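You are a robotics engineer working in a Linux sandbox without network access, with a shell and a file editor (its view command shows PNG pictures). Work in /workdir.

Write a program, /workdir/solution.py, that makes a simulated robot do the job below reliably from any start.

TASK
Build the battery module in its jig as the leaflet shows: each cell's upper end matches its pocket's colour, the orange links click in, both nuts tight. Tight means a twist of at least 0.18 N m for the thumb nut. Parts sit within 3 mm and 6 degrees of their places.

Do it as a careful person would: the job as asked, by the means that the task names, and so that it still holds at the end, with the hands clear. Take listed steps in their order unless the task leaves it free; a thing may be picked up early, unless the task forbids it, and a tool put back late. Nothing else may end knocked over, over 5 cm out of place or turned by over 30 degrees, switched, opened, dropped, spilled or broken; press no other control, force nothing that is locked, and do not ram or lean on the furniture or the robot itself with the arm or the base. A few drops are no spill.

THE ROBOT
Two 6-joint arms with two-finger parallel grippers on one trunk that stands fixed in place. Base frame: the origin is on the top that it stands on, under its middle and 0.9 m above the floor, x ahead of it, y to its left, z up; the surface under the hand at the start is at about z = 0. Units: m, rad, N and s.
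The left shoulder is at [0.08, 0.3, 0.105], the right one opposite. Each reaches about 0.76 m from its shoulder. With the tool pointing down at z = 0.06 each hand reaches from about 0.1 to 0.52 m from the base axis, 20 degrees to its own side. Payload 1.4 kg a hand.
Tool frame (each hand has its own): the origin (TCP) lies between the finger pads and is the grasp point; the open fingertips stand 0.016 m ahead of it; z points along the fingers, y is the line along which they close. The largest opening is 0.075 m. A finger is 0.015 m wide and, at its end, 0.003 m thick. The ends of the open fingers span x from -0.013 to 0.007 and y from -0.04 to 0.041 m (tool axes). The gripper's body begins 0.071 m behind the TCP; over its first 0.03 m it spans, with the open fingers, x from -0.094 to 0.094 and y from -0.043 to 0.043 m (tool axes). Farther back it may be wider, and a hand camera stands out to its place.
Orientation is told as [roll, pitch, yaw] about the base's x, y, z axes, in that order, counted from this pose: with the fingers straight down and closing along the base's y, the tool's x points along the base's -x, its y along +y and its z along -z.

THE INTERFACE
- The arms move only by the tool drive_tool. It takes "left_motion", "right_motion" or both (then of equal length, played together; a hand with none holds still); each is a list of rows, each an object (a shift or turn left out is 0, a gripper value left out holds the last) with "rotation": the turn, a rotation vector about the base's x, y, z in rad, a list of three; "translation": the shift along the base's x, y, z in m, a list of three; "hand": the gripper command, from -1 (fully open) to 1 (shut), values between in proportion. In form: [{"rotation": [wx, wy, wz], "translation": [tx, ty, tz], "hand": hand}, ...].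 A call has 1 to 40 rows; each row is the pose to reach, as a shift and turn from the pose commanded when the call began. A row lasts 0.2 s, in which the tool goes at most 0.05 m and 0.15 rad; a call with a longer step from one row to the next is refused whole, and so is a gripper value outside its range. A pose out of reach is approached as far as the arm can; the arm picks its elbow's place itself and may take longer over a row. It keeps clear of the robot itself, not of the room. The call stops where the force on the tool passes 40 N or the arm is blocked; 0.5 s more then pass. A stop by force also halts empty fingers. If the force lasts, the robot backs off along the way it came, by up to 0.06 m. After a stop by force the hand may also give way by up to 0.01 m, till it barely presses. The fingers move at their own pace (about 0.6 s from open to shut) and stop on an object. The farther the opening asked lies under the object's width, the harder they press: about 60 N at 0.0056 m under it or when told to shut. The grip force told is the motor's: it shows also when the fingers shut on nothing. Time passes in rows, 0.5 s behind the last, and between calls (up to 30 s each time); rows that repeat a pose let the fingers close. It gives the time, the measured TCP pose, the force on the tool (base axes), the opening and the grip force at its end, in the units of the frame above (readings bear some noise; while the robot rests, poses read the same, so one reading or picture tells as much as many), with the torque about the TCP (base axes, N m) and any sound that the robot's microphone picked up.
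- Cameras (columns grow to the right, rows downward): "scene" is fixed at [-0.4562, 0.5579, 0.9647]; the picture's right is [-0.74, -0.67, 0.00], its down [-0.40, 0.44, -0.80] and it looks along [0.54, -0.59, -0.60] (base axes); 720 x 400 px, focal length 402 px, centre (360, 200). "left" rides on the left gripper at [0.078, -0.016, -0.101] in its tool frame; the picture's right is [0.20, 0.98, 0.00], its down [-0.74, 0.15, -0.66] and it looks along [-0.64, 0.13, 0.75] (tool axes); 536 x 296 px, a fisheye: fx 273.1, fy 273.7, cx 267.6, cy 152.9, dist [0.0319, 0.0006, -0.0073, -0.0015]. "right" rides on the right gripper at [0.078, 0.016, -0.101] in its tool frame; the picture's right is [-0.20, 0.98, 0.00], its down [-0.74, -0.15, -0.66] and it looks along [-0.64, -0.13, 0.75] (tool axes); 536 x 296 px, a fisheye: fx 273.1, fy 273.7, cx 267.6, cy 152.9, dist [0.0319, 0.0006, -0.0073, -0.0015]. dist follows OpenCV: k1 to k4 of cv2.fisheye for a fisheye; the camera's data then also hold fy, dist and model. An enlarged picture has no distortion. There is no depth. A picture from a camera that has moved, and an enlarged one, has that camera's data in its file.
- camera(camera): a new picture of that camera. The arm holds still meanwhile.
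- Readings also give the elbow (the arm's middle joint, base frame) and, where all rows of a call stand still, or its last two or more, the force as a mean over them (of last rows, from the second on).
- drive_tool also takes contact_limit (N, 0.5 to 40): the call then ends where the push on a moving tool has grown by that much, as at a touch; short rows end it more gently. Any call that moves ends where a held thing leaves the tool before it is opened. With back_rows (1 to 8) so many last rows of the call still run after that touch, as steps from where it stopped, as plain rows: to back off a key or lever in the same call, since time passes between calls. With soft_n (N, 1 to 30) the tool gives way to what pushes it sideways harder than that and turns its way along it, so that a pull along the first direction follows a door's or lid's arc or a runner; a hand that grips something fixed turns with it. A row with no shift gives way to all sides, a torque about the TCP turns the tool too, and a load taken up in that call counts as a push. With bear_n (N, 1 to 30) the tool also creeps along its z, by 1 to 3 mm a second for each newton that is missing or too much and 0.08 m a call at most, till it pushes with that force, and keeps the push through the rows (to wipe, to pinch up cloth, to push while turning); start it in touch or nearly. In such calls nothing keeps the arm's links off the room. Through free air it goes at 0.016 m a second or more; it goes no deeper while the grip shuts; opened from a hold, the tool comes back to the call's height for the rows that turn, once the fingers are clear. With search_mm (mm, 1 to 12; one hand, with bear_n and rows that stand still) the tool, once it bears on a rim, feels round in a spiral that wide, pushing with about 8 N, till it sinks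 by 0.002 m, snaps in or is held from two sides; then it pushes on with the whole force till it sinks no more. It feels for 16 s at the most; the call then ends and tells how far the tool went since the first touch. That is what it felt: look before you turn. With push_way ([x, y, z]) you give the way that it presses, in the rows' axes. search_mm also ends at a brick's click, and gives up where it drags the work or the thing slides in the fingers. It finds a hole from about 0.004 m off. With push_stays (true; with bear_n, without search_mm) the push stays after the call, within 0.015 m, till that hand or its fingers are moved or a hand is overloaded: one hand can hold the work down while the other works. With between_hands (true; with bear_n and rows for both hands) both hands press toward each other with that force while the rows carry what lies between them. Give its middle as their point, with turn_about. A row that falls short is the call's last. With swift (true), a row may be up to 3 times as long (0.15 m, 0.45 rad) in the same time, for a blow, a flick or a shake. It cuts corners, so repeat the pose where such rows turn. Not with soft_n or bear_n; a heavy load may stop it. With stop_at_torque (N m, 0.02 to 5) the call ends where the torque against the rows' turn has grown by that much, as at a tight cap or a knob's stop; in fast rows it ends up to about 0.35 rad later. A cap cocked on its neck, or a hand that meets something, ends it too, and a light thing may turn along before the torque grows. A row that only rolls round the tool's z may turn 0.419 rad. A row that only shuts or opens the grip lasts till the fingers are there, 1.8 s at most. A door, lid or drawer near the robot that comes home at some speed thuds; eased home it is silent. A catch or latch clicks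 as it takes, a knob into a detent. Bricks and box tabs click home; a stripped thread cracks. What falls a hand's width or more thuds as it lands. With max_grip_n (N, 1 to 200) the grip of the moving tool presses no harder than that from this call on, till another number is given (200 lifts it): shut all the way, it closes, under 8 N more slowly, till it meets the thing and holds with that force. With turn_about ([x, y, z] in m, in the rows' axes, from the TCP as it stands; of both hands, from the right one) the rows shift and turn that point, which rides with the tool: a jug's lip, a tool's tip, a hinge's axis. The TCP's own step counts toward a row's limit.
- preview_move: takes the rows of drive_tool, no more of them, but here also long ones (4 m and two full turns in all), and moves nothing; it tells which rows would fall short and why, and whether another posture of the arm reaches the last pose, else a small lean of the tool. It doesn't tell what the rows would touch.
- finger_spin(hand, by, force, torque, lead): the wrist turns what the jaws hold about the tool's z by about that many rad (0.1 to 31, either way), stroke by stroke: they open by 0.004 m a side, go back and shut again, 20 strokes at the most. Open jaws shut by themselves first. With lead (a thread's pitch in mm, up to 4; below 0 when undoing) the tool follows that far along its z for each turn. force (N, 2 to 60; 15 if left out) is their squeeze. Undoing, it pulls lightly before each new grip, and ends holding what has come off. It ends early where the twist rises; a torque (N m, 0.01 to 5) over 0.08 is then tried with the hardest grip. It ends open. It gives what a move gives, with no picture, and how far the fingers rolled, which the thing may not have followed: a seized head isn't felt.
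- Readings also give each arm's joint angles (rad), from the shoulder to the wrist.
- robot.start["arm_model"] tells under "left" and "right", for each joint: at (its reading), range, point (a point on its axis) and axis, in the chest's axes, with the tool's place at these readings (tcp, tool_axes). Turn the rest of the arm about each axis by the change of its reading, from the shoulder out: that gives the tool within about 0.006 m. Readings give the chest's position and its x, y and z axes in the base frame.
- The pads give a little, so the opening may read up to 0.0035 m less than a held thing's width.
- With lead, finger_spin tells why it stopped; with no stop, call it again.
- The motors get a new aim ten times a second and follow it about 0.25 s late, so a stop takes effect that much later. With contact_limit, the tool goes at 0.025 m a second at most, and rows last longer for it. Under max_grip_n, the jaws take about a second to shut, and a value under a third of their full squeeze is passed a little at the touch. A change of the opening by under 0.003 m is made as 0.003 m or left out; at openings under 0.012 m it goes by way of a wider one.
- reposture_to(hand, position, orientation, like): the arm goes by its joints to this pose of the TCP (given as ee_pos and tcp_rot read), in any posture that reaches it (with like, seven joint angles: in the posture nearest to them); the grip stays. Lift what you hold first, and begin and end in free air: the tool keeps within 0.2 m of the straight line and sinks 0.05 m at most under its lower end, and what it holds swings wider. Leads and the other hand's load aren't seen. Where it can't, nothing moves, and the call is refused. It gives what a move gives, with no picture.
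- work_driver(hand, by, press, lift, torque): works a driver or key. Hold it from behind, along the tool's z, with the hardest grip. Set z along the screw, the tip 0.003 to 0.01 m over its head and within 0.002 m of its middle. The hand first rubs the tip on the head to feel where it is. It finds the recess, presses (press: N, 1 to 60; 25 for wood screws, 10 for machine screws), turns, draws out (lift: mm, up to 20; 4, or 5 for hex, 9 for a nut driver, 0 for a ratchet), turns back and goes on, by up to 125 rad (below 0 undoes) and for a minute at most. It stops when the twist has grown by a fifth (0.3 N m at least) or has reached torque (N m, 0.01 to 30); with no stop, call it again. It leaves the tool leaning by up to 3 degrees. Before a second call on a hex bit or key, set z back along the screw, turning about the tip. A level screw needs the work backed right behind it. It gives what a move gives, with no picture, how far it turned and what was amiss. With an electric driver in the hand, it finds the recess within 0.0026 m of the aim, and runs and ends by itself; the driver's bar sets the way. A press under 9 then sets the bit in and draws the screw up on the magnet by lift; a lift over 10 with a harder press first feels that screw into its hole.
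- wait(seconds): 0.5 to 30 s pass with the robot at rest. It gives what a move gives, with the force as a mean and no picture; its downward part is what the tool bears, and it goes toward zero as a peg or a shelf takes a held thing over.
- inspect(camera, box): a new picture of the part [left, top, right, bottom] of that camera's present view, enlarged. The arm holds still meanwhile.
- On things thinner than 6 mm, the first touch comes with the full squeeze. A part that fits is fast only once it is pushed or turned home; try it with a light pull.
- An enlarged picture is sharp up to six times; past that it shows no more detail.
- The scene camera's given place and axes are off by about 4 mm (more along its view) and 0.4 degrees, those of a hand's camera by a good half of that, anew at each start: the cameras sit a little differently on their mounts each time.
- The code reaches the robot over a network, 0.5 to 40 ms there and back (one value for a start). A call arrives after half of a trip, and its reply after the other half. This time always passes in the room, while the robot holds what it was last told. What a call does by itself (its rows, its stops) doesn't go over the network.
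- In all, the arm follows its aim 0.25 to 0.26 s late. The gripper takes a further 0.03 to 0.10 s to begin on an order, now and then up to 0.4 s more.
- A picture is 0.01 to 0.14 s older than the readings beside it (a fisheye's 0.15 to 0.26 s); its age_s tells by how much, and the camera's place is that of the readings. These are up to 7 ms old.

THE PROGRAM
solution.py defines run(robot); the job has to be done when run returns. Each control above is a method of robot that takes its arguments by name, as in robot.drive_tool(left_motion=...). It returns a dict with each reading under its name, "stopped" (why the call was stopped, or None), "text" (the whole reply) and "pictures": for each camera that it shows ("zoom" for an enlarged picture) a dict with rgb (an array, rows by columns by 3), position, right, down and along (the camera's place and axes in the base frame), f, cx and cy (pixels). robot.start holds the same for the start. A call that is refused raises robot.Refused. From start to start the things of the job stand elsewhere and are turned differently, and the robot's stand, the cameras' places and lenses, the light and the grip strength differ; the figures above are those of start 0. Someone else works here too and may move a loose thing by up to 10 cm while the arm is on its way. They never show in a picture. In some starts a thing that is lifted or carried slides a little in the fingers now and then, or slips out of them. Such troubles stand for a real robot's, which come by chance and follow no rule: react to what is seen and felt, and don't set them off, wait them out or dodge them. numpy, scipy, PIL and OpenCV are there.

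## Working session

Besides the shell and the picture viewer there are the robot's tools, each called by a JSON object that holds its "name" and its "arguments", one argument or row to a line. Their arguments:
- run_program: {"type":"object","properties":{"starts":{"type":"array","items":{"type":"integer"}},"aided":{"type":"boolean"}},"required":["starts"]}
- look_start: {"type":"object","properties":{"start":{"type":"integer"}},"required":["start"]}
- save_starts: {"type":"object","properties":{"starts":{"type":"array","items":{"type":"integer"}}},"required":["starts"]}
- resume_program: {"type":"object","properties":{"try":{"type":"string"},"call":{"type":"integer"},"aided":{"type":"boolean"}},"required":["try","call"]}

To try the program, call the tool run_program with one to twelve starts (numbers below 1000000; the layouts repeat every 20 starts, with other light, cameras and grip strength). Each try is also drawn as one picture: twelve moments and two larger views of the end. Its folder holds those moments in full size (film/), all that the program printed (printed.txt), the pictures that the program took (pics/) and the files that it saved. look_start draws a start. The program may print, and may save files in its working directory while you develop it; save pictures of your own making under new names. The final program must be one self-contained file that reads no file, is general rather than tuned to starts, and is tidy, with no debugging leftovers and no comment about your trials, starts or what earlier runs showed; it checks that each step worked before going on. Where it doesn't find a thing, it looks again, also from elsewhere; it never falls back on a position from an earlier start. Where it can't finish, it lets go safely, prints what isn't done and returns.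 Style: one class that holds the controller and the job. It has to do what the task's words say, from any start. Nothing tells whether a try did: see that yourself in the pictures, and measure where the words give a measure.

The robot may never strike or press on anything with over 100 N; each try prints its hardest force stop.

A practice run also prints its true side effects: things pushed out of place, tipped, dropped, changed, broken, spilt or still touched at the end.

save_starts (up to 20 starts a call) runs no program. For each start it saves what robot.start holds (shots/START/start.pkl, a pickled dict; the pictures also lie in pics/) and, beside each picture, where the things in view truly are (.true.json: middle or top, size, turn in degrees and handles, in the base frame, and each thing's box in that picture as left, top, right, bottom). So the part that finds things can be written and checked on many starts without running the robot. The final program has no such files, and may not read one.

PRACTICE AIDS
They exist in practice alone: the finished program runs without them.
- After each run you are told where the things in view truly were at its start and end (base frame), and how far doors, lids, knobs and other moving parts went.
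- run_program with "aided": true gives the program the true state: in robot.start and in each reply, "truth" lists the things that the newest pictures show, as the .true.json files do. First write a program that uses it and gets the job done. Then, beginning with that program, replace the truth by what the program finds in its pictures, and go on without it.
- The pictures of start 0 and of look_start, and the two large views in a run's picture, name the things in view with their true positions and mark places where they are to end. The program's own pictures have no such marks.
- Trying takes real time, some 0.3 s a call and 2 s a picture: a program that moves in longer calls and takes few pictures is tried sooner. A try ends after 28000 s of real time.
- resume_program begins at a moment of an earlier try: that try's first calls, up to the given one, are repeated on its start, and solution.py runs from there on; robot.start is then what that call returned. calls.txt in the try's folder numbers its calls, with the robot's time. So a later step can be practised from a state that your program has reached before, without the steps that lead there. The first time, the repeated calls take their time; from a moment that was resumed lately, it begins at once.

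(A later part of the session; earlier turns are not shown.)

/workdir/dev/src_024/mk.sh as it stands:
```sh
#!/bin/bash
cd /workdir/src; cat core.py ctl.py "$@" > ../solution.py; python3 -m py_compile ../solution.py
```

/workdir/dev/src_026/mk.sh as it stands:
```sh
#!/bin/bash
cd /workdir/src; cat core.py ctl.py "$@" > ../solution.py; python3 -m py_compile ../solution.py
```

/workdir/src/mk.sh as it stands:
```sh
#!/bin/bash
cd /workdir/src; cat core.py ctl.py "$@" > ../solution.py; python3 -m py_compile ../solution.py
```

```bash
cd /workdir/src; cat core.py
```

```text
"""Builds the battery module: cells, upper holder, links, protection board, lid and thumb nuts.

Lengths are in mm and angles in rad. Poses are 4 x 4 matrices. A part's frame lies in the middle of
its underside. A hand's frame lies at its TCP, with z toward the wrist and x away from its camera.
"""

import colorsys
import contextlib
import itertools
from types import SimpleNamespace

import cv2
import numpy as np
from scipy.optimize import least_squares, lsq_linear
from scipy.spatial.transform import Rotation

HANDS = ("left", "right")
JOINTS = [0, 1, 3, 4, 5, 6]
STRAIGHTEST_ELBOW, WRIST_SAG = 0.85, 0.08
DEG = np.pi / 180

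# A finger's cross-sections: height, front edge, and the inner and outer face beyond half the opening.
FINGER = np.array([[-15.5, 4.3, 0.0, 2.65], [-8.6, 10.8, 0.0, 4.0], [-0.6, 18.0, 0.1, 5.45],
                   [9.4, 27.2, 0.7, 7.1], [19.4, 36.3, 1.35, 10.7], [34.4, 49.9, 2.3, 17.1],
                   [49.4, 63.4, 3.15, 23.4], [70.0, 82.0, 3.15, 27.0]])
FINGER_BACK = -6.2
FINGER_TIP = 15.5
WIDEST = 75.0
GRIP_FORCE, RUNNING_GRIP, TIGHTENING_GRIP = 30, 25, 58
TIGHT = 0.25

MAT = 12.0
TRAVEL = 168.0
LEVELS = (MAT, 0, 28, 45, 65, 86, 105)
WIDE_BOX = [100, 0, 436, 170]

# The module, in the frame of its base. Even pockets are red, odd ones blue.
POCKETS = np.array([[(i // 5 - 0.5) * 33, (i % 5 - 2) * 28] for i in range(10)])
STUDS = np.array([[0.0, -82.0], [0.0, 82.0]])
CELL, CAP = 65.0, 8.8
POCKET_FLOOR, POCKET_RIM, POST_TOP, STUD_TOP = 5.0, 19.0, 62.0, 113.0
LINK_SEAT, HOLDER_TOP, LID_TOP, THREAD_TOP = 72.0, 74.0, 100.5, 106.0

# The room behind the jig that the hands keep out of, since the leaflet stands there.
LEAFLET = np.array([[168 + 0.27 * z, y, z] for z in range(0, 271, 18) for y in range(-320, 121, 20)])

# Offsets (x, y, yaw) that are tried in turn where a part does not go in at once.
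SEARCH = [(0, 0, 0)] * 2 + [(x * reach, y * reach, yaw * reach * DEG) for reach in (1, 1.8) for x, y, yaw in (
    (0, 1, 0), (0, -1, 0), (1, 0, 0), (-1, 0, 0), (0, 0, 0.5), (0, 0, -0.5), (0.7, 0.7, 0), (-0.7, -0.7, 0),
    (0.7, -0.7, 0), (-0.7, 0.7, 0))]

# Weights of red, green and blue that make a colour stand out. Under ANY, every change of colour counts.
BRIGHT = np.array([1, 1, 1]) / 3
RED = np.array([1, -0.5, -0.5])
BLUE = np.array([-0.7, -0.3, 1])
GREEN = np.array([-0.5, 1, -0.5])
ORANGE = np.array([1, 0, -1.0])
YELLOW = np.array([0.5, 0.5, -1])
ANY = np.zeros(3)

# How far a fit may leave its guess: along x, y, z and about them.
FREE = (20, 20, 20, 6 * DEG, 6 * DEG, 6 * DEG)
LYING = (10, 10, 1.5, 0.3 * DEG, 0.3 * DEG, 6 * DEG)
FALLEN = (8, 8, 8, 5 * DEG, 5 * DEG, 5 * DEG)


def pose(xyz=(0, 0, 0), yaw=0.0, roll=0.0, pitch=0.0):
    result = np.eye(4)
    result[:3, :3] = Rotation.from_euler("xyz", [roll, pitch, yaw]).as_matrix()
    result[:len(xyz), 3] = xyz
    return result


def from_twist(twist):
    result = np.eye(4)
    result[:3, :3], result[:3, 3] = cv2.Rodrigues(np.array(twist[3:], float))[0], twist[:3]
    return result


def to_twist(frame):
    return np.r_[frame[:3, 3], Rotation.from_matrix(frame[:3, :3]).as_rotvec()]


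def inverse(frame):
    return np.linalg.inv(frame)


def apply(frame, points):
    return np.asarray(points, float) @ frame[:3, :3].T + frame[:3, 3]


def gap(start, end):
    """Shift and turn, along the room's axes, that lead from one pose to another."""
    return np.r_[end[:3, 3] - start[:3, 3], Rotation.from_matrix(end[:3, :3] @ start[:3, :3].T).as_rotvec()]


def shifted(frame, change):
    """The pose after a shift and turn along the room's axes."""
    result = from_twist(np.r_[change, np.zeros(6 - len(change))])
    result[:3, :3] = result[:3, :3] @ frame[:3, :3]
    result[:3, 3] += frame[:3, 3]
    return result


def raised(frame, height):
    return shifted(frame, [0, 0, height])


def at_height(frame, z):
    return raised(frame, z - frame[2, 3])


def yaw_of(frame):
    return np.arctan2(frame[1, 0], frame[0, 0])


def roll_of(frame):
    return np.arctan2(frame[2, 1], frame[2, 2])


def attitude(frame):
    """The roll in whole quarter turns at which a part at this pose would come to rest."""
    return round(roll_of(frame) / (np.pi / 2)) % 4 * np.pi / 2


def lean_of(frame):
    return np.arccos(np.clip(frame[2, 2], -1, 1))


def upright(frame):
    return pose(frame[:3, 3], yaw_of(frame))


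def levelled(frame):
    """The pose set upright if it nearly is."""
    return upright(frame) if lean_of(frame) < 6 * DEG else frame


def between(start, end, stride, home_yaw):
    """Poses along the straight way from start to end, both included, that never face away from the home yaw."""
    a, b = (np.r_[frame[:3, 3], Rotation.from_matrix((pose(yaw=-home_yaw) @ frame)[:3, :3]).as_euler("xyz")]
            for frame in (start, end))
    count = int(max(np.linalg.norm(b[:3] - a[:3]) / stride, np.linalg.norm(b[3:] - a[3:]) / 0.12)) + 2
    return [pose([x, y, z], yaw + home_yaw, roll, pitch) for x, y, z, roll, pitch, yaw in np.linspace(a, b, count)]


def distance(a, b):
    """Distance between two poses as seen from above."""
    return np.linalg.norm(a[:2, 3] - b[:2, 3])


# A part's look is a table of points on its edges. Each row holds the point, the edge's direction,
# the direction across it, and the colour weights under which the picture gets darker that way.

def line_edge(start, end, across, colour, count=8):
    start, end = np.array(start, float), np.array(end, float)
    along = (end - start) / np.linalg.norm(end - start)
    points = start + (np.arange(count)[:, None] + 0.5) / count * (end - start)
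    return np.c_[points, np.tile(np.r_[along, across, colour], (count, 1))]


def round_edge(xy, z, radius, colour, count=16):
    angles = np.arange(count) * 2 * np.pi / count
    out = np.c_[np.cos(angles), np.sin(angles), np.zeros(count)]
    return np.c_[np.r_[xy, z] + radius * out, np.cross([0, 0, 1], out), out, np.tile(colour, (count, 1))]


def oblong_edge(half_x, half_y, z, colour, counts=(16, 30)):
    return np.vstack([line_edge([-half_x, s * half_y, z], [half_x, s * half_y, z], [0, s, 0], colour, counts[0])
                      for s in (-1, 1)]
                     + [line_edge([s * half_x, -half_y, z], [s * half_x, half_y, z], [s, 0, 0], colour, counts[1])
                        for s in (-1, 1)])


def facing(edges, eye):
    """Which of these edge points have their outer side toward the eye."""
    return ((eye - edges[:, :3]) * edges[:, 6:9]).sum(1) > 0


def outline(top, bottom, eye):
    """The outline that the edges of a straight body's two ends give it, from any side."""
    rows = []
    for edges, up in ((top, 1), (bottom, -1)):
        edges = edges[facing(edges, eye) != (up * (eye[2] - edges[:, 2]) > 0)]
        edges[:, 8] = up
        rows.append(edges)
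    return np.vstack(rows)


def rod_edge(xy, low, high, radius, eye, colour, count=8):
    """The two sides of an upright cylinder as seen from the eye."""
    sight = eye[:2] - xy
    turn = np.arccos(min(1, radius / np.linalg.norm(sight)))
    sides = []
    for angle in np.arctan2(sight[1], sight[0]) + np.array([-turn, turn]):
        out = np.array([np.cos(angle), np.sin(angle), 0])
        sides.append(line_edge(np.r_[xy, low] + radius * out, np.r_[xy, high] + radius * out, out, colour, count))
    return np.vstack(sides)


def rod_points(xy, low, high, radius):
    return np.vstack([round_edge(xy, z, radius, BRIGHT, 12)[:, :3] for z in (low, high)])


def finger_look(eye):
    edges = []
    for side in (-1, 1):
        front = np.c_[FINGER[:, 1], side * (WIDEST / 2 + FINGER[:, 2]), FINGER[:, 0]]
        back = np.c_[np.full(len(FINGER), FINGER_BACK), side * (WIDEST / 2 + FINGER[:, 3]), FINGER[:, 0]]
        for i in range(6):
            edges += [line_edge(front[i], front[i + 1], [0, -side, 0], -BRIGHT, 5),
                      line_edge(back[i], back[i + 1], [0, side, 0], -BRIGHT, 5)]
        edges.append(line_edge(back[0] - [0, side * 1.4, 0], back[0] - [0, side * 0.5, 0], [0, 0, -1], -BRIGHT, 4))
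    return np.vstack(edges)


def base_look(eye):
    edges = []
    for i, pocket in enumerate(POCKETS):
        colour = (RED, BLUE)[i % 2]
        edges += [round_edge(pocket, POCKET_RIM, 13.2, colour), round_edge(pocket, POCKET_RIM, 11.1, -colour)]
    edges += [rod_edge(stud, 28, 58, 9, eye, -BRIGHT) for stud in STUDS]
    return np.vstack(edges)


def cell_look(upper, lower=None):
    """A cell's upper cap or, if the other cap's colour is given too, the whole cell."""
    def look(eye):
        edges = [] if lower is None else [rod_edge([0, 0], 10, CELL - 10, 9, eye, ANY)]
        for colour, end, up in [(upper, CELL, 1)] + [(lower, 0, -1)] * (lower is not None):
            rim, collar = (round_edge([0, 0], end - up * depth, 8.9, colour, 32) for depth in (0.5, CAP))
            end_shows = up * (eye[2] - end) > 0
            rim, collar = rim[facing(rim, eye) != end_shows], collar[facing(collar, eye)]
            rim[:, 8], collar[:, 6:9] = up, [0, 0, -up]
            edges += [rim, collar]
            if up * (eye[2] - end) > 0.3 * np.linalg.norm(eye):
                edges.append(round_edge([0, 0], end, 3.9 if colour is RED else 4.6, -colour))
        return np.vstack(edges)
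    return look


def holder_look(eye):
    return np.vstack([oblong_edge(30, 95, 12, BRIGHT)] + [round_edge(xy, 12, 9.8, -BRIGHT) for xy in POCKETS]
                     + [round_edge(xy, 12, 3.4, -BRIGHT, 12) for xy in STUDS])


def link_look(eye):
    body = outline(*(oblong_edge(25.9, 9.3, z, ORANGE, (20, 10)) for z in (11.8, 3.9)), eye)
    if eye[2] > 0.3 * np.linalg.norm(eye):
        return np.vstack([oblong_edge(18, 3, 13, -RED, (8, 2)), body])
    contacts = np.vstack([round_edge([x, 0], 0, 7.6, ANY) for x in (-16.5, 16.5)])
    return np.vstack([contacts[facing(contacts, eye) | (eye[2] < 0)], body])


def board_look(eye):
    return np.vstack([oblong_edge(22, 88, 13, GREEN)] + [round_edge(xy, 13, 3.4, -GREEN) for xy in STUDS])


def lid_look(eye):
    return np.vstack([outline(oblong_edge(30, 95, 26.5, BLUE), oblong_edge(30, 95, 0, BLUE), eye),
                      oblong_edge(17.2, 42, 26.5, BRIGHT, (8, 14))] + [round_edge(xy, 26.5, 3.4, -BRIGHT) for xy in STUDS])


def nut_look(eye):
    above = eye[2] / np.linalg.norm(eye)
    top, bottom = (round_edge([0, 0], z, 12.6, YELLOW, 36) for z in (13, 4.2))
    edges = [top if above > 0.9 else outline(top, bottom, eye)]
    if abs(above) > 0.3:
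        edges.append(round_edge([0, 0], 13 * (above > 0), 3.25, ANY, 32 if above > 0 else 16))
    if abs(above) < 0.6:
        edges.append(rod_edge([0, 0], 4.2, 13, 12.6, eye, YELLOW, 4))
    if above < 0.3:
        collar = round_edge([0, 0], 0, 6, ANY, 24)
        edges.append(collar[facing(collar, eye) | (above < 0)])
    return np.vstack(edges)


def kind(name, look, colour, hues, size, face, span, grip, sure=0.68, whole_look=None):
    """A kind of part.

    Its coloured face lies at height face. It is span wide where the TCP takes it, at height grip.
    A picture shows it if more than the share sure of its edge points agree.
    """
    return SimpleNamespace(name=name, look=look, whole_look=whole_look or look, colour=colour, hues=hues, sure=sure,
                           size=np.array(size), round=size[0] == size[1], face=face, span=span, opening=span + 14, grip=grip)


RED_CELL = kind("red cell", cell_look(RED), RED, (-25, 14), (18, 18, CELL), 63, 18, 61, whole_look=cell_look(RED, BLUE))
BLUE_CELL = kind("blue cell", cell_look(BLUE), BLUE, (190, 245), (18, 18, CELL), 63, 18, 61, whole_look=cell_look(BLUE, RED))
HOLDER = kind("upper holder", holder_look, BRIGHT, None, (60, 190, 12), 12, 60, 18)
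LINK = kind("link", link_look, ORANGE, (11, 40), (52, 19, 13), 9, 52, 20.5, sure=0.6)
BOARD = kind("protection board", board_look, GREEN, (100, 180), (44, 176, 22), 13, 34, 30.5, sure=0.6)
LID = kind("lid", lid_look, BLUE, (190, 245), (60, 190, 26.5), 20, 60, 20)
NUT = kind("thumb nut", nut_look, YELLOW, (31, 68), (26, 26, 13), 10, 25, 19)
SLEEVE = kind("cell sleeve", None, BRIGHT, None, (15, 15, CELL - 2 * CAP), 30, 18, 0)
KIT = [(RED_CELL, 5), (BLUE_CELL, 5), (HOLDER, 1), (LINK, 5), (BOARD, 1), (LID, 1), (NUT, 2)]
KINDS = [kind for kind, _ in KIT]
CELLS, PLATES = [RED_CELL, BLUE_CELL], [HOLDER, BOARD, LID]


def rim_of(kind, placed):
    """Points round a part's top and bottom."""
    half_x, half_y, height = kind.size * [0.5, 0.5, 1]
    return apply(placed, np.vstack([(round_edge([0, 0], z, half_x, BRIGHT) if kind.round else
                                     oblong_edge(half_x, half_y, z, BRIGHT))[:, :3] for z in (height, 0)]))


def underside(kind, placed):
    return rim_of(kind, placed)[:, 2].min()


def resting(kind, roll):
    """The pose of a part that rests over the origin, rolled over by this angle."""
    rolled = pose(roll=roll) @ pose([0, 0, -kind.size[2] / 2])
    return raised(rolled, -underside(kind, rolled))


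def pinch_point(kind):
    """The point of a part, a little under its top, about which the fingers may take it from any side."""
    return np.array([0, 0, kind.grip - FINGER_TIP + (6 if kind in CELLS else 3)])


def hold_at(kind, roll, point, lean, turn):
    """The hand's pose in the frame of a part that rests at this roll, leaning about the line along which it closes."""
    room = (apply(resting(kind, roll), point)[2] - 2 - 5 * abs(np.sin(lean))) / np.cos(lean)
    depth = min(pinch_point(kind)[2] + FINGER_TIP - kind.grip, room)
    return pose(point, roll=lean - roll) @ pose([0, 0, FINGER_TIP - depth], turn)


def holds_for(kind, roll):
    """All the ways to hold a part that rests at this roll."""
    points = [pinch_point(kind)] + [[0, 0, z] for z in (42, 32, 22, 12) if kind in CELLS and roll]
    spins = np.arange(0, 180, 22.5) * DEG if kind.round and not roll else [0]
    leans = np.array([0] if kind in PLATES else [0, -15, 15, -30, 30] + [-39, 39] * (kind is NUT)) * DEG
    return [pose(yaw=spin) @ hold_at(kind, roll, point, lean, turn)
            for spin, point, lean, turn in itertools.product(spins, points, leans, (-np.pi / 2, np.pi / 2))]


def clearance(points, frame, span, opening):
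    """The least gap between these points and a hand that comes down open to this pose and shuts on a span."""
    x, y, z = apply(inverse(frame), points).T
    front, outer = (np.interp(z, FINGER[:, 0], FINGER[:, column]) for column in (1, 3))
    body = z > 64
    off_x = np.maximum(np.where(body, -110, FINGER_BACK) - x, x - np.where(body, 94, front))
    off_y = np.maximum(np.where(body, -99, span / 2) - np.abs(y), np.abs(y) - np.maximum(43 * body, opening / 2 + outer))
    return np.max([off_x, off_y, -FINGER_TIP - z, z - 130], axis=0).min()


def look_of(kind, placed):
    """Of a cell that stands only the upper cap is sure to show."""
    return kind.look if lean_of(placed) < 25 * DEG else kind.whole_look


def project(view, points):
    seen = apply(view.inward, points)
    return seen[..., :2] / np.maximum(seen[..., 2:], 1) * view.focal + view.centre


def on_level(view, pixels, z):
    """Where the rays through these pixels meet the level plane at height z."""
    pixels = np.asarray(pixels, float)
    rays = np.c_[(pixels - view.centre) / view.focal, np.ones(len(pixels))] @ view.camera[:3, :3].T
    eye = view.camera[:3, 3]
    return (eye + rays * ((z - eye[2]) / np.minimum(rays[:, 2:], -1e-3)))[:, :2]


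def without(view, *bodies):
    """The view with the outline of each body (a cloud of points) counted as hidden."""
    hidden = view.hidden.copy()
    for points in bodies:
        hull = cv2.convexHull(np.clip(project(view, points), -9000, 9000).astype(np.int32))
        cv2.fillConvexPoly(hidden, hull, 1)
        cv2.polylines(hidden, [hull], True, 1, 5)
    return SimpleNamespace(**{**vars(view), "hidden": hidden})


def in_sight(view, pixels):
    size = np.array(view.hidden.shape[::-1])
    column, row = np.clip(np.round(pixels), 0, size - 1).astype(int).T
    return (pixels > 2).all(1) & (pixels < size - 3).all(1) & (view.hidden[row, column] == 0)


def match_edges(view, edges, placed, window):
    """For each edge point in sight: the point, the picture's edge nearby, its normal, and if there is one."""
    edges = edges[in_sight(view, project(view, apply(placed, edges[:, :3])))]
    if len(edges) == 0:
        return edges[:, :3], np.zeros((0, 2)), np.zeros((0, 2)), np.zeros(0, bool)
    at, along, across = (project(view, apply(placed, edges[:, :3] + 0.1 * step))
                         for step in (0, edges[:, 3:6], edges[:, 6:9]))
    normal = (along - at)[:, ::-1] * [1, -1]
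    normal *= (np.sign((normal * (across - at)).sum(1)) / (np.linalg.norm(normal, axis=1) + 1e-9))[:, None]
    steps = np.arange(-window - 1, window + 1.01, 0.5)
    grid = (at[:, None] + steps[:, None] * normal[:, None]).astype(np.float32)
    colours = cv2.remap(view.rgb, grid[..., 0], grid[..., 1], cv2.INTER_LINEAR, borderMode=cv2.BORDER_REPLICATE)
    change, weights = colours[:, :-2] - colours[:, 2:], edges[:, None, 9:]
    drop = np.where(weights.any(2), (change * weights).sum(2), np.linalg.norm(change, axis=2))
    crests = (drop[:, 1:-1] >= drop[:, :-2]) & (drop[:, 1:-1] >= drop[:, 2:])
    best = np.argmax(crests * drop[:, 1:-1] * (1 - 0.3 * (steps[2:-2] / window) ** 2), axis=1) + 1
    before, peak, after = (drop[np.arange(len(best)), best + i] for i in (-1, 0, 1))
    offset = steps[best + 1] + np.clip((before - after) / np.minimum(before - 2 * peak + after, -1e-6) / 4, -0.5, 0.5)
    distinct = peak > np.clip(colours.mean((1, 2)) / 25, 1.5, 4)
    return edges[:, :3], at + offset[:, None] * normal, normal, distinct & (peak >= before) & (peak >= after)


def fit(view, look, guess, freedom, windows=(10, 6, 3, 2)):
    """Lays a look on the picture. Gives its pose, how many points agree, and their share of those in sight and of all."""
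    placed, prior = guess, np.diag(1 / np.square(freedom))
    for window in windows:
        edges = look(apply(inverse(placed), view.camera[:3, 3]))
        points, found, normal, good = match_edges(view, edges, placed, window)
        if good.sum() < 6:
            return SimpleNamespace(pose=guess, count=0, share=0.0, whole=0.0)
        points, found, normal = points[good], found[good], normal[good]
        for _ in range(4):
            relative = view.inward @ placed
            seen = apply(relative, points)
            miss = ((project(view, apply(placed, points)) - found) * normal).sum(1)
            slope = np.c_[normal, -(normal * seen[:, :2]).sum(1) / seen[:, 2]] * view.focal / seen[:, 2:]
            slope = slope @ relative[:3, :3]
            jacobian = np.c_[slope, np.cross(points, slope)]
            weighted = jacobian.T / (1 + (6 * miss / window) ** 2)
            pull = weighted @ miss + prior @ to_twist(inverse(guess) @ placed)
            placed = placed @ from_twist(-np.linalg.solve(weighted @ jacobian + prior, pull))
    count = int((np.abs(miss) < 1.2).sum())
    return SimpleNamespace(pose=placed, count=count, share=count / len(good), whole=count / len(edges))


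def blobs(view, colour):
    """Outlines of the patches of a colour, at several thresholds."""
    total = view.rgb.sum(2)
    if colour is BRIGHT:
        strength, thresholds = total / np.median(total[view.hidden == 0]), (1.9, 1.65, 1.45, 1.3, 1.15)
    else:
        strength, thresholds = view.rgb @ colour.astype(np.float32) / (total + 30), (0.26, 0.19, 0.14, 0.1, 0.065, 0.04)
    for threshold in thresholds:
        mask = ((strength > threshold) & (view.hidden == 0)).astype(np.uint8)
        for contour in cv2.findContours(mask, cv2.RETR_LIST, cv2.CHAIN_APPROX_NONE)[0]:
            if cv2.contourArea(contour, oriented=True) < -40:
                yield contour[:, 0]


def patches(view, colour, z):
    """The patches of a colour, laid on the level plane at height z."""
    return [on_level(view, blob, z).astype(np.float32) for blob in blobs(view, colour)]


def round_patches(view, colour, z, smallest, largest):
    """The middles of the round patches of a colour whose radius lies in this range."""
    middles = []
    for patch in patches(view, colour, z):
        middle, radius = cv2.minEnclosingCircle(patch)
        if (smallest < radius < largest and cv2.contourArea(cv2.convexHull(patch)) > 0.65 * np.pi * radius ** 2
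                and all(np.hypot(*np.subtract(middle, other)) > radius for other in middles)):
            middles.append(middle)
    return middles


def find_base(view, near=None):
    """The module base, told by the chequer of its pocket rims, or None. Near a known pose seven rims will do."""
    red, blue = (round_patches(view, colour, MAT + POCKET_RIM, 10.5, 17) for colour in (RED, BLUE))
    rims, pattern = np.array([complex(*middle) for middle in red + blue]), POCKETS @ [1, 1j]
    wrong_colour = 99 * (np.arange(10)[:, None] % 2 != (np.arange(len(rims)) >= len(red)))
    best = []
    for a, b in np.argwhere(np.abs(np.abs(rims[:, None] - rims) - 28) < 4.5):
        for pocket in (0, 1, 2, 3, 5, 6, 7, 8):
            turn = (rims[b] - rims[a]) / 28j
            middle = rims[a] - pattern[pocket] * turn
            placed = pose([middle.real, middle.imag, MAT], np.angle(turn))
            miss = np.abs((middle + pattern * turn)[:, None] - rims) + wrong_colour
            pairs = [(i, j) for i, j in enumerate(miss.argmin(1)) if miss[i, j] < 7]
            if len(pairs) > len(best) and (near is None or distance(near, placed) < 40 and abs(gap(near, placed)[5]) < 0.5):
                best, guess = pairs, placed
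    if len(best) < (9 if near is None else 7):
        return None
    pockets, seen = np.array(best).T
    points = np.c_[POCKETS[pockets], np.full(len(best), POCKET_RIM)]
    pixels = project(view, np.c_[rims[seen].real, rims[seen].imag, np.full(len(best), MAT + POCKET_RIM)])
    twist = least_squares(lambda x: np.r_[(project(view, apply(guess @ from_twist(x), points)) - pixels).ravel(),
                                          x / FREE], np.zeros(6), x_scale=FREE).x
    found = fit(view, base_look, guess @ from_twist(twist), FREE, (8, 5, 3, 2))
    return found.pose if found.share > 0.55 else None


def guesses_on(view, kind, level, roll=0.0):
    """Poses in which a part that rests on this level, rolled over so far, would make a patch of the picture."""
    rest, guesses = resting(kind, roll), []
    size = np.ptp(rim_of(kind, rest), axis=0)
    face = level + kind.face * size[2] / kind.size[2]
    if abs(size[0] - size[1]) < 1:
        return [pose([*xy, level]) @ rest
                for xy in round_patches(view, kind.colour, face, 0.425 * size[0], 0.6 * size[0] + 3)]
    wanted = np.sort(size[:2])
    for patch in patches(view, kind.colour, face):
        middle, sides, angle = cv2.minAreaRect(patch)
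        guess = pose([*middle, level], (angle + 90 * ((sides[0] > sides[1]) != (size[0] > size[1]))) * DEG) @ rest
        if ((np.sort(sides) > 0.9 * wanted - 2).all() and (np.sort(sides) < 1.08 * wanted + 1.2 * size[2]).all()
                and all(distance(guess, other) > 4 for other in guesses)):
            guesses.append(guess)
    return guesses


def places_by_size(view, colour, radius):
    """Where the patches of a colour would be if they were round things of this radius."""
    places = []
    for blob in blobs(view, colour):
        rays = np.c_[(blob - view.centre) / view.focal, np.ones(len(blob))]
        rays /= np.linalg.norm(rays, axis=1, keepdims=True)
        middle = (rays.min(0) + rays.max(0)) / 2
        place = apply(view.camera, middle * radius / np.linalg.norm(rays - middle, axis=1).max())
        if (-40 < place[2] < 130 and distance(pose(place), view.camera) < 250
                and all(np.linalg.norm(place - other) > 6 for other in places)):
            places.append(place)
    return places


def fallen_cells(view, kind):
    """Poses in which a lying or leaning cell would make a pale patch of the picture, or a red and a blue one."""
    eye = view.camera[:3, 3]
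    guesses = [guess @ pose([0, 0, -CAP]) for level in LEVELS[:5] for roll in (-np.pi / 2, np.pi / 2)
               for guess in guesses_on(view, SLEEVE, level, roll)]
    caps = [places_by_size(view, colour, 9.8) for colour in (kind.colour, BLUE if kind is RED_CELL else RED)]
    for pair in itertools.product(*caps):
        sight = (pair - eye) / (eye - pair)[:, 2:]
        flat = eye + sight * (CELL - CAP) / max(np.linalg.norm(sight[0] - sight[1]), 1e-3)
        for upper, lower in (pair, flat):
            x, y, z = upper - lower
            if abs(np.linalg.norm([x, y, z]) - (CELL - CAP)) < 14 and np.abs((upper - pair[0], lower - pair[1])).max() < 45:
                guesses.append(pose((upper + lower) / 2, np.arctan2(x, -y), np.arctan2(np.hypot(x, y), z)) @ pose([0, 0, -CELL / 2]))
    sleeves = [colours_at(view, apply(guess, np.outer(np.linspace(15, 50, 8), [0, 0, 1]))) for guess in guesses]
    pale = 0.9 * np.median(view.rgb[view.hidden == 0].min(1))
    return [guess for guess, colours in zip(guesses, sleeves) if (colours.min(1) > pale).sum() > 4]


def find_parts(view, kind, anywhere=False):
    """The poses of the parts of a kind that stand on the mat or, if so asked, lie anywhere and anyhow."""
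    trials = [(guess, LYING, 0) for guess in guesses_on(view, kind, MAT)]
    if anywhere and kind in CELLS:
        trials += [(guess, LYING, 0.87) for level in (0, MAT + POCKET_FLOOR, 29) for guess in guesses_on(view, kind, level)]
        trials += [(guess, FALLEN, 0.78) for guess in fallen_cells(view, kind)]
    elif anywhere and kind is NUT:
        turns = [(0, 0), (0, np.pi)] + list(itertools.product(np.arange(8) * np.pi / 4, (np.pi / 2, 2.3)))
        trials += [(pose(place, yaw, roll) @ pose([0, 0, -8]), FALLEN, 0.72)
                   for place in places_by_size(view, YELLOW, 13.3) for yaw, roll in turns]
    elif anywhere:
        rolls = np.array([0, 1, 2, 3] if kind is LINK else [0]) * np.pi / 2
        trials += [(guess, FALLEN, 0.8 if roll else 0.66)
                   for roll in rolls for level in LEVELS for guess in guesses_on(view, kind, level, roll)]
    ranked, found = [], []
    for guess, freedom, least in trials:
        result = fit(view, look_of(kind, guess), guess, freedom, (14, 9, 5, 3, 2))
        if (result.share > kind.sure and result.whole > least and result.count > 24 and coloured(view, kind, result.pose)
                and (abs(result.pose[2, 3] - guess[2, 3]) < 7 or freedom is FALLEN and underside(kind, result.pose) > -8)):
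            if not (anywhere and kind is NUT) or hole_agrees(view, result.pose):
                ranked.append((result.share - 0.1 * (least > 0), result.pose))
    for _, placed in sorted(ranked, key=lambda option: -option[0]):
        if not any(coincide(view, kind, placed, other) for other in found):
            found.append(placed)
    return [oriented(view, kind, placed) for placed in found]


def coincide(view, kind, a, b):
    """Whether parts at these two poses would show their colour at the same spot of the picture."""
    seen = apply(view.inward, [apply(placed, pinch_point(kind)) for placed in (a, b)])
    return np.linalg.norm(seen[0] - seen[1] * seen[0, 2] / seen[1, 2]) < 10


def colours_at(view, points):
    """The colours at those of these points that are in sight."""
    pixels = project(view, points)
    column, row = np.round(pixels[in_sight(view, pixels)]).astype(int).T
    return view.rgb[row, column]


def coloured(view, kind, placed):
    """Whether a part at this pose shows its colour, near the edge of its face."""
    half_x, half_y = kind.size[:2] / 2 - 2.2
    top = max(kind.face, kind.size[2] * (kind is not BOARD))
    points = round_edge([0, 0], top, half_x, RED) if kind.round else oblong_edge(half_x, half_y, top, RED)
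    colours = colours_at(view, apply(placed, points[:, :3]))
    if len(colours) < 6:
        return False
    hue, saturation, _ = colorsys.rgb_to_hsv(*np.median(colours, axis=0))
    if kind.hues is None:
        return saturation < 0.28
    return saturation > 0.22 and kind.hues[0] < (360 * hue + 60) % 360 - 60 < kind.hues[1]


def hole_agrees(view, placed):
    """Whether the hole of a nut at this pose either shows dark or faces away from the camera."""
    eye = apply(inverse(placed), view.camera[:3, 3])
    hole, ring = (colours_at(view, apply(placed, round_edge([0, 0], 13 * (eye[2] > 0), radius, RED)[:, :3]))[:, 0]
                  for radius in (1.5, 4.7))
    return abs(eye[2]) < 0.3 * np.linalg.norm(eye) or min(len(hole), len(ring)) > 8 and hole.mean() < 0.75 * ring.mean()


def oriented(view, kind, placed):
    """Of a part's two like poses the one with its x ahead, or with a positive roll, or with the connector toward -y."""
    flip = roll_of(placed) < 0 if attitude(placed) else np.cos(yaw_of(placed)) < 0
    if kind is BOARD:
        ends = [(colours_at(view, apply(placed, round_edge([0, y], 19, 4, RED)[:, :3])) @ ORANGE).sum() for y in (-62, 62)]
        flip = ends[1] > ends[0]
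    return placed @ pose(yaw=np.pi * flip)
```

```bash
cd /workdir; sed -n 1510,1660p solution.py; ls runs/037_start1 runs/037_start1/* | head -20; cat dev/ev.sh; cat dev/show.py; ls -la runs/036_start125 | head -20; du -sh runs; df -h /workdir
```

```text
            self.clear_hand(hand)


import pickle, time, traceback, os
np.set_printoptions(precision=2, suppress=True, linewidth=170)
def PP(T): return np.r_[T[:3,3],Rotation.from_matrix(T[:3,:3]).as_euler('xyz')/DEG].round().astype(int).tolist()
class Dev(ModuleBuilder):
    def __init__(s, robot):
        s.log=[]; s.moves=[]; s.tag=''; s.f=open('dev.txt','w'); s.ncall=0; s.own=0
        class Wrap:
            start=robot.start; Refused=robot.Refused
            def __getattr__(w,name):
                fn=getattr(robot,name)
                def call(**k):
                    s.own+=1
                    if s.own>MAXCALLS: raise KeyError('call cap')
                    r=fn(**k); s.ncall+=1
                    if r.get('truth') is not None and name=='inspect': s.truth=r['truth']
                    return r
                return call
        s.truth=None
        super().__init__(Wrap())
    def say(s,*a): print(f'[{s.ncall} t{s.readings["clock"]:.0f} p{len(s.log)}]',*a,file=s.f,flush=True)
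    def new_view(s,hand,picture):
        v=super().new_view(hand,picture)
        n=len(s.log); s.log.append(n); os.makedirs('v',exist_ok=True)
        pickle.dump(dict(h=hand,jpg=cv2.imencode('.png',picture['rgb'])[1],focal=v.focal,centre=v.centre,camera=v.camera,hand=v.hand,hidden=np.packbits(v.hidden),tag=s.tag,truth=s.truth,base=s.base,call=s.ncall,
            read={k:x for k,x in s.readings.items() if k not in('pictures','arm_model','truth')}),open(f'v/{n}.pkl','wb'))
        return v
    def drive(s,hand,changes,opening=None,**o):
        try: ok=super().drive(hand,changes,opening,**o); r=s.readings
        except InterruptedError: s.say('DROPPED',s.upset,s.hand_pose(hand)[:3,3].round());raise
        s.moves.append((hand,s.tag,s.arms[hand].aim.copy(),s.read_pose(hand),s.read_joints(hand),r[hand+'_wrist_force'],r['stopped'],o))
        T=s.hand_pose(hand); e=gap(s.read_pose(hand),s.arms[hand].aim)
        extra=[l for l in r['text'].split('\n') if any(w in l for w in('reach','heard','click','thud','crack','short','left the','ank'))]
        s.say('   ',hand[0],len(changes),T[:3,3].round(1),(Rotation.from_matrix(T[:3,:3]).as_euler('xyz')/DEG).round(1),'slack',e[:3].round(1),(e[3:]/DEG).round(1),'F',r[hand+'_wrist_force'],('tz',r[hand+'_wrist_torque'][2]) if s.tag=='tighten' else '','w',round(s.width(hand),1),r[hand+'_grasp_force'],o or '',r['stopped'] or '',extra or '')
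        return ok
    def checkpoint(s,name):
        def enc(p): return None if p is None else dict(vars(p),kind=p.kind.name)
        st=dict(arms={h:dict(vars(a),held=enc(a.held)) for h,a in s.arms.items()},base=s.base,loose=[enc(p) for p in s.loose],fitted=[enc(p) for p in s.fitted],ncall=s.ncall,
                rest={k:v for k,v in vars(s).items() if k in('main','helper','twists','upset','last_seen')})
        pickle.dump(st,open(f'ck_{name}.pkl','wb'));s.say('CHECKPOINT',name)
    def restore(s,path):
        st=pickle.load(open(path,'rb'));K={k.name:k for k,_ in KIT}
        def dec(p): return None if p is None else SimpleNamespace(**dict(p,kind=K[p['kind']]))
        s.arms={h:SimpleNamespace(**{'rests':1,**a,'held':dec(a['held'])}) for h,a in st['arms'].items()};s.base=st['base'];s.loose=[dec(p) for p in st['loose']];s.fitted=[dec(p) for p in st['fitted']];s.ncall=st['ncall'];vars(s).update(st['rest'])
        for a in s.arms.values():
            if a.limits[2,0]<.5: a.limits=a.limits+[.02,-.02];a.limits[2,0]=STRAIGHTEST_ELBOW
    def new_arm(s,hand):
        return None if RESUME else super().new_arm(hand)
    def calibrate_arm(s,h,v,T):
        super().calibrate_arm(h,v,T);a=s.arms[h]
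        s.say('cal',h,a.offsets/DEG,a.shift,s.base[:2,3])
    def notice(s,v):
        seen=super().notice(v);s.say('noticed',' '.join(f'{p.kind.name.split()[0][:3]}({p.pose[0,3]:.0f},{p.pose[1,3]:.0f},{p.pose[2,3]-MAT:.0f})'+(f'ASTRAY{PP(p.pose)[3:]}' if s.astray(p) else '') for p in seen));return seen
    def plan_recovery(s,part):
        t=time.process_time();r=super().plan_recovery(part);s.say('PLAN',part.kind.name,PP(part.pose),r and (r[0],PP(part.pose@r[1]),None if r[2] is None else (PP(r[2]),PP(r[2]@r[1]))),round(time.process_time()-t,1));return r
def _wrap(name):
    def w(s,*a,**k):
        old=s.tag;s.tag=name;s.say('>>',name,*[getattr(getattr(x,'kind',x),'name',x if isinstance(x,str) else '') for x in a if not callable(x) and not isinstance(x,np.ndarray)])
        r=getattr(ModuleBuilder,name)(s,*a,**k);s.say('<<',name,r if isinstance(r,(bool,np.bool_)) else '');s.tag=old;return r
    setattr(Dev,name,w)
for _n in 'prepare survey take insert_cell shift thread insert_link tighten set_down press_link study_module let_go'.split():
    if hasattr(ModuleBuilder,_n):_wrap(_n)
_fit=fit;DEV=[None]
def fit(view,look,guess,freedom,*a):
    r=_fit(view,look,guess,freedom,*a);import sys
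    who=sys._getframe(1).f_code.co_name
    if who=='<genexpr>':who=sys._getframe(2).f_code.co_name
    if DEV[0] and who not in('find_parts','calibrate_mount') and not(who=='gauge' and sys._getframe(1).f_code.co_name=='<genexpr>'):
        d=gap(guess,r.pose);DEV[0].say('  fit',who,r.count,round(r.share,2),'d',d[:3].round(1),(d[3:]/DEG).round(1));DEV[0].fits.append((len(DEV[0].log)-1,who,apply(r.pose,look(apply(inverse(r.pose),view.camera[:3,3]))[:,:3]).astype(np.float32)))
    return r
RESUME=None;MAXCALLS=1700
def devrun(robot,steps):
    b=Dev(robot);b.fits=[];DEV[0]=b;t=time.process_time()
    if RESUME:b.restore('/workdir/runs/'+RESUME)
    try:steps(b)
    except Exception:print(traceback.format_exc().strip().split('\n')[-1][:150]);b.say(traceback.format_exc())
    pickle.dump((b.fits,b.moves),open('fits.pkl','wb'));print('cpu',round(time.process_time()-t),'pics',len(b.log))
U=np.array([1,1,1,DEG,DEG,DEG])
def tr(b,tag,*ws):
    for t in (b.truth or []):
        if any(w in t['name'] for w in ws) and 0.03<t['centre'][1]<.22 and t['centre'][0]<.31: b.say('TRUTH',tag,t['name'],t['centre'],t['yaw'],t['tilt'],t['foot_top_z'])
def spin(b,h,**k):
    r=b.readings=b.robot.finger_spin(hand=h,**k);b.reset_aim(h);T=b.hand_pose(h)
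    b.say('SPIN',k,T[:3,3].round(1),(Rotation.from_matrix(T[:3,:3]).as_euler('xyz')/DEG).round(1),'w',b.width(h),r['stopped'],[l for l in r['text'].split('\n') if not l.startswith(('left_','right_','chest','clock','left j','right j'))],[k for k in r if not k.startswith(('left','right'))])
def nuts(b):
    for t in (b.truth or []):
        if 'nut' in t['name']: b.say('TRUTH',t)
def nuts(b):
    for t in (b.truth or []):
        if 'nut' in t['name'] and t['centre'][2]>.05: b.say('TRUTH',t['centre'],t['yaw'],t['tilt'],t['foot_top_z'])
def tq(b,h): 
    r=b.readings;b.say('   torque',r[h+'_wrist_torque'],r.get(h+'_mean force'),'lag',(gap(b.read_pose(h),b.arms[h].aim)[3:]/DEG).round(1),'j6',r[h+'_joint angles'][6])
def audit(b,tag):
    T=b.truth or [];B=[t for t in T if 'lower' in t['name']]
    c=np.array(B[0]['centre'][:2]) if B else np.array([.256,.127]);out=[]
    for t in T:
        d=1000*(np.array(t['centre'][:2])-c)
        if abs(d[0])<45 and abs(d[1])<110 and 'kit' not in t['name']: out.append(f"{t['name'].split()[-1][:4]}({d[0]:.0f},{d[1]:.0f},{1000*t['foot_top_z'][0]-12:.0f};{t['yaw']:.0f},{t['tilt']})")
    b.say('AUDIT',tag,c,' '.join(sorted(out)))
STAGES=['fit_cells','fit_holder','fit_links','fit_board','fit_lid','fit_nuts']
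def full(b,first=None):
    names=['prepare','find_kit']+STAGES
    def staged(n,fn):
        def go():
            if first and names.index(n)<names.index(first): return
            try: fn()
            except Exception: b.say(traceback.format_exc());raise
            audit(b,n)
            if n!='prepare': b.checkpoint('survey' if n=='find_kit' else n)
        return go
    for n in names: setattr(b,n,staged(n,getattr(b,n)))
    b.build()
def _lower(s,place,*a):
    r=ModuleBuilder.lower(s,place,*a);s.say('LOWER',r,s.arms[s.main].held and (s.arms[s.main].held.kind.name,round(s.held_height()-place[2,3],1)));return r
Dev.lower=_lower
def run(robot):
    seed=int(abs(robot.start['left_ee_pos'][0]*1e4+robot.start['right_ee_pos'][0]*1e8+robot.start['pictures']['scene']['rgb'].sum()))
    rng=np.random.default_rng(seed);plan=dict(left=None);real=robot.drive_tool;B=[None]
    chance={'upper holder':.35,'link':.25,'protection board':.4,'lid':.7,'thumb nut':1}
    class R:
        start=robot.start;Refused=robot.Refused
        def __getattr__(w,n): return getattr(robot,n)
        def drive_tool(w,**k):
            b=B[0];h='left' if 'left_motion' in k else 'right';held=b.arms[h].held;rows=k[h+'_motion']
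            if held and plan['left'] is not None and len(rows)>2:
                if plan['left']<len(rows)-1:
                    j=plan['left'];rows+=[dict(rows[-1]) for _ in range(4)];rows[:]=rows[:40]
                    rows[j]['hand']=1-2*(held.kind.span+4)/WIDEST;rows[min(j+4,len(rows)-1)]['hand']=1.
                    b.say('SABOTAGE',held.kind.name,j,len(rows),b.tag);plan['left']=None
                else: plan['left']-=len(rows)-1
            return real(**k)
    def steps(b):
        B[0]=b;build_in=b.build_in
        def build2(kind,seat,insert):
            hit=rng.random()<chance.get(kind.name,0)
            if hit: plan['left']=int(rng.integers(2,24) if kind in(HOLDER,BOARD) else rng.integers(12,48))
            n=b.ncall
            try:
                build_in(kind,seat,insert)
                if hit: print('ok' if plan['left'] is None else 'nodrop',kind.name,b.ncall-n,end='; ')
            except RuntimeError as e:
                b.say('FAILED',traceback.format_exc());audit(b,'fail');print('FAILED',kind.name,b.ncall,e,end='; ')
                if kind is not LINK: raise
                for h in HANDS: b.clear_hand(h)
            plan['left']=None;b.checkpoint(str(b.ncall))
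        b.build_in=build2
        full(b)
    devrun(R(),steps)
runs/037_start1:
v

runs/037_start1/v:
#!/bin/bash
grep -E "SABOT|DROPPED|ASTRAY|PLAN|FAILED|Error|<< take False|let_go False|LOWER False|CHECKPOINT" /workdir/runs/$1*/dev.txt | sed -E 's/ [a-z]{3}\(-?[0-9]+,-?[0-9]+,-?[0-9]+\)( |$)/ /g;s/ [a-z]{3}\(-?[0-9]+,-?[0-9]+,-?[0-9]+\)( |$)/ /g' | cut -c1-${2:-190}
exec(open('/workdir/dev/off.py').read())
a=sys.argv;ns=[n for x in a[4:] for n in(range(int(x.split('-')[0]),int(x.split('-')[-1])+1))]
show(a[1],ns,int(a[2]),float(a[3]))
total 12
drwxr-xr-x  3 agent agent 4096 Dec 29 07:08 .
drwxr-xr-x 84 agent agent 4096 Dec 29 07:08 ..
drwxr-xr-x  2 agent agent 4096 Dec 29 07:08 v
3.5G	runs
Filesystem      Size  Used Avail Use% Mounted on
/dev/vda        252G  5.1G   77G   7% /
```

```bash
cd /workdir; sed -n '1627,$p' solution.py > src/x6.py; cp -r src dev/src_037; cd src; ./mk.sh job.py tail.py; cd ..; wc solution.py; python3 - <<'E'
import ast,re,collections
src=open('/workdir/solution.py').read();t=ast.parse(src)
names=[]
for n in ast.walk(t):
    if isinstance(n,ast.FunctionDef): names.append(n.name)
for n in t.body:
    if isinstance(n,ast.Assign):
        for x in ast.walk(n.targets[0]):
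            if isinstance(x,ast.Name): names.append(x.id)
print([n for n in set(names) if len(re.findall(r'\b'+n+r'\b',src))<2])
print(max(map(len,src.split('\n'))), re.findall(r'open\(|pickle|truth|start \d',src))
E
```

```text
 1514  9533 77542 solution.py
['__init__', 'run']
133 []
```

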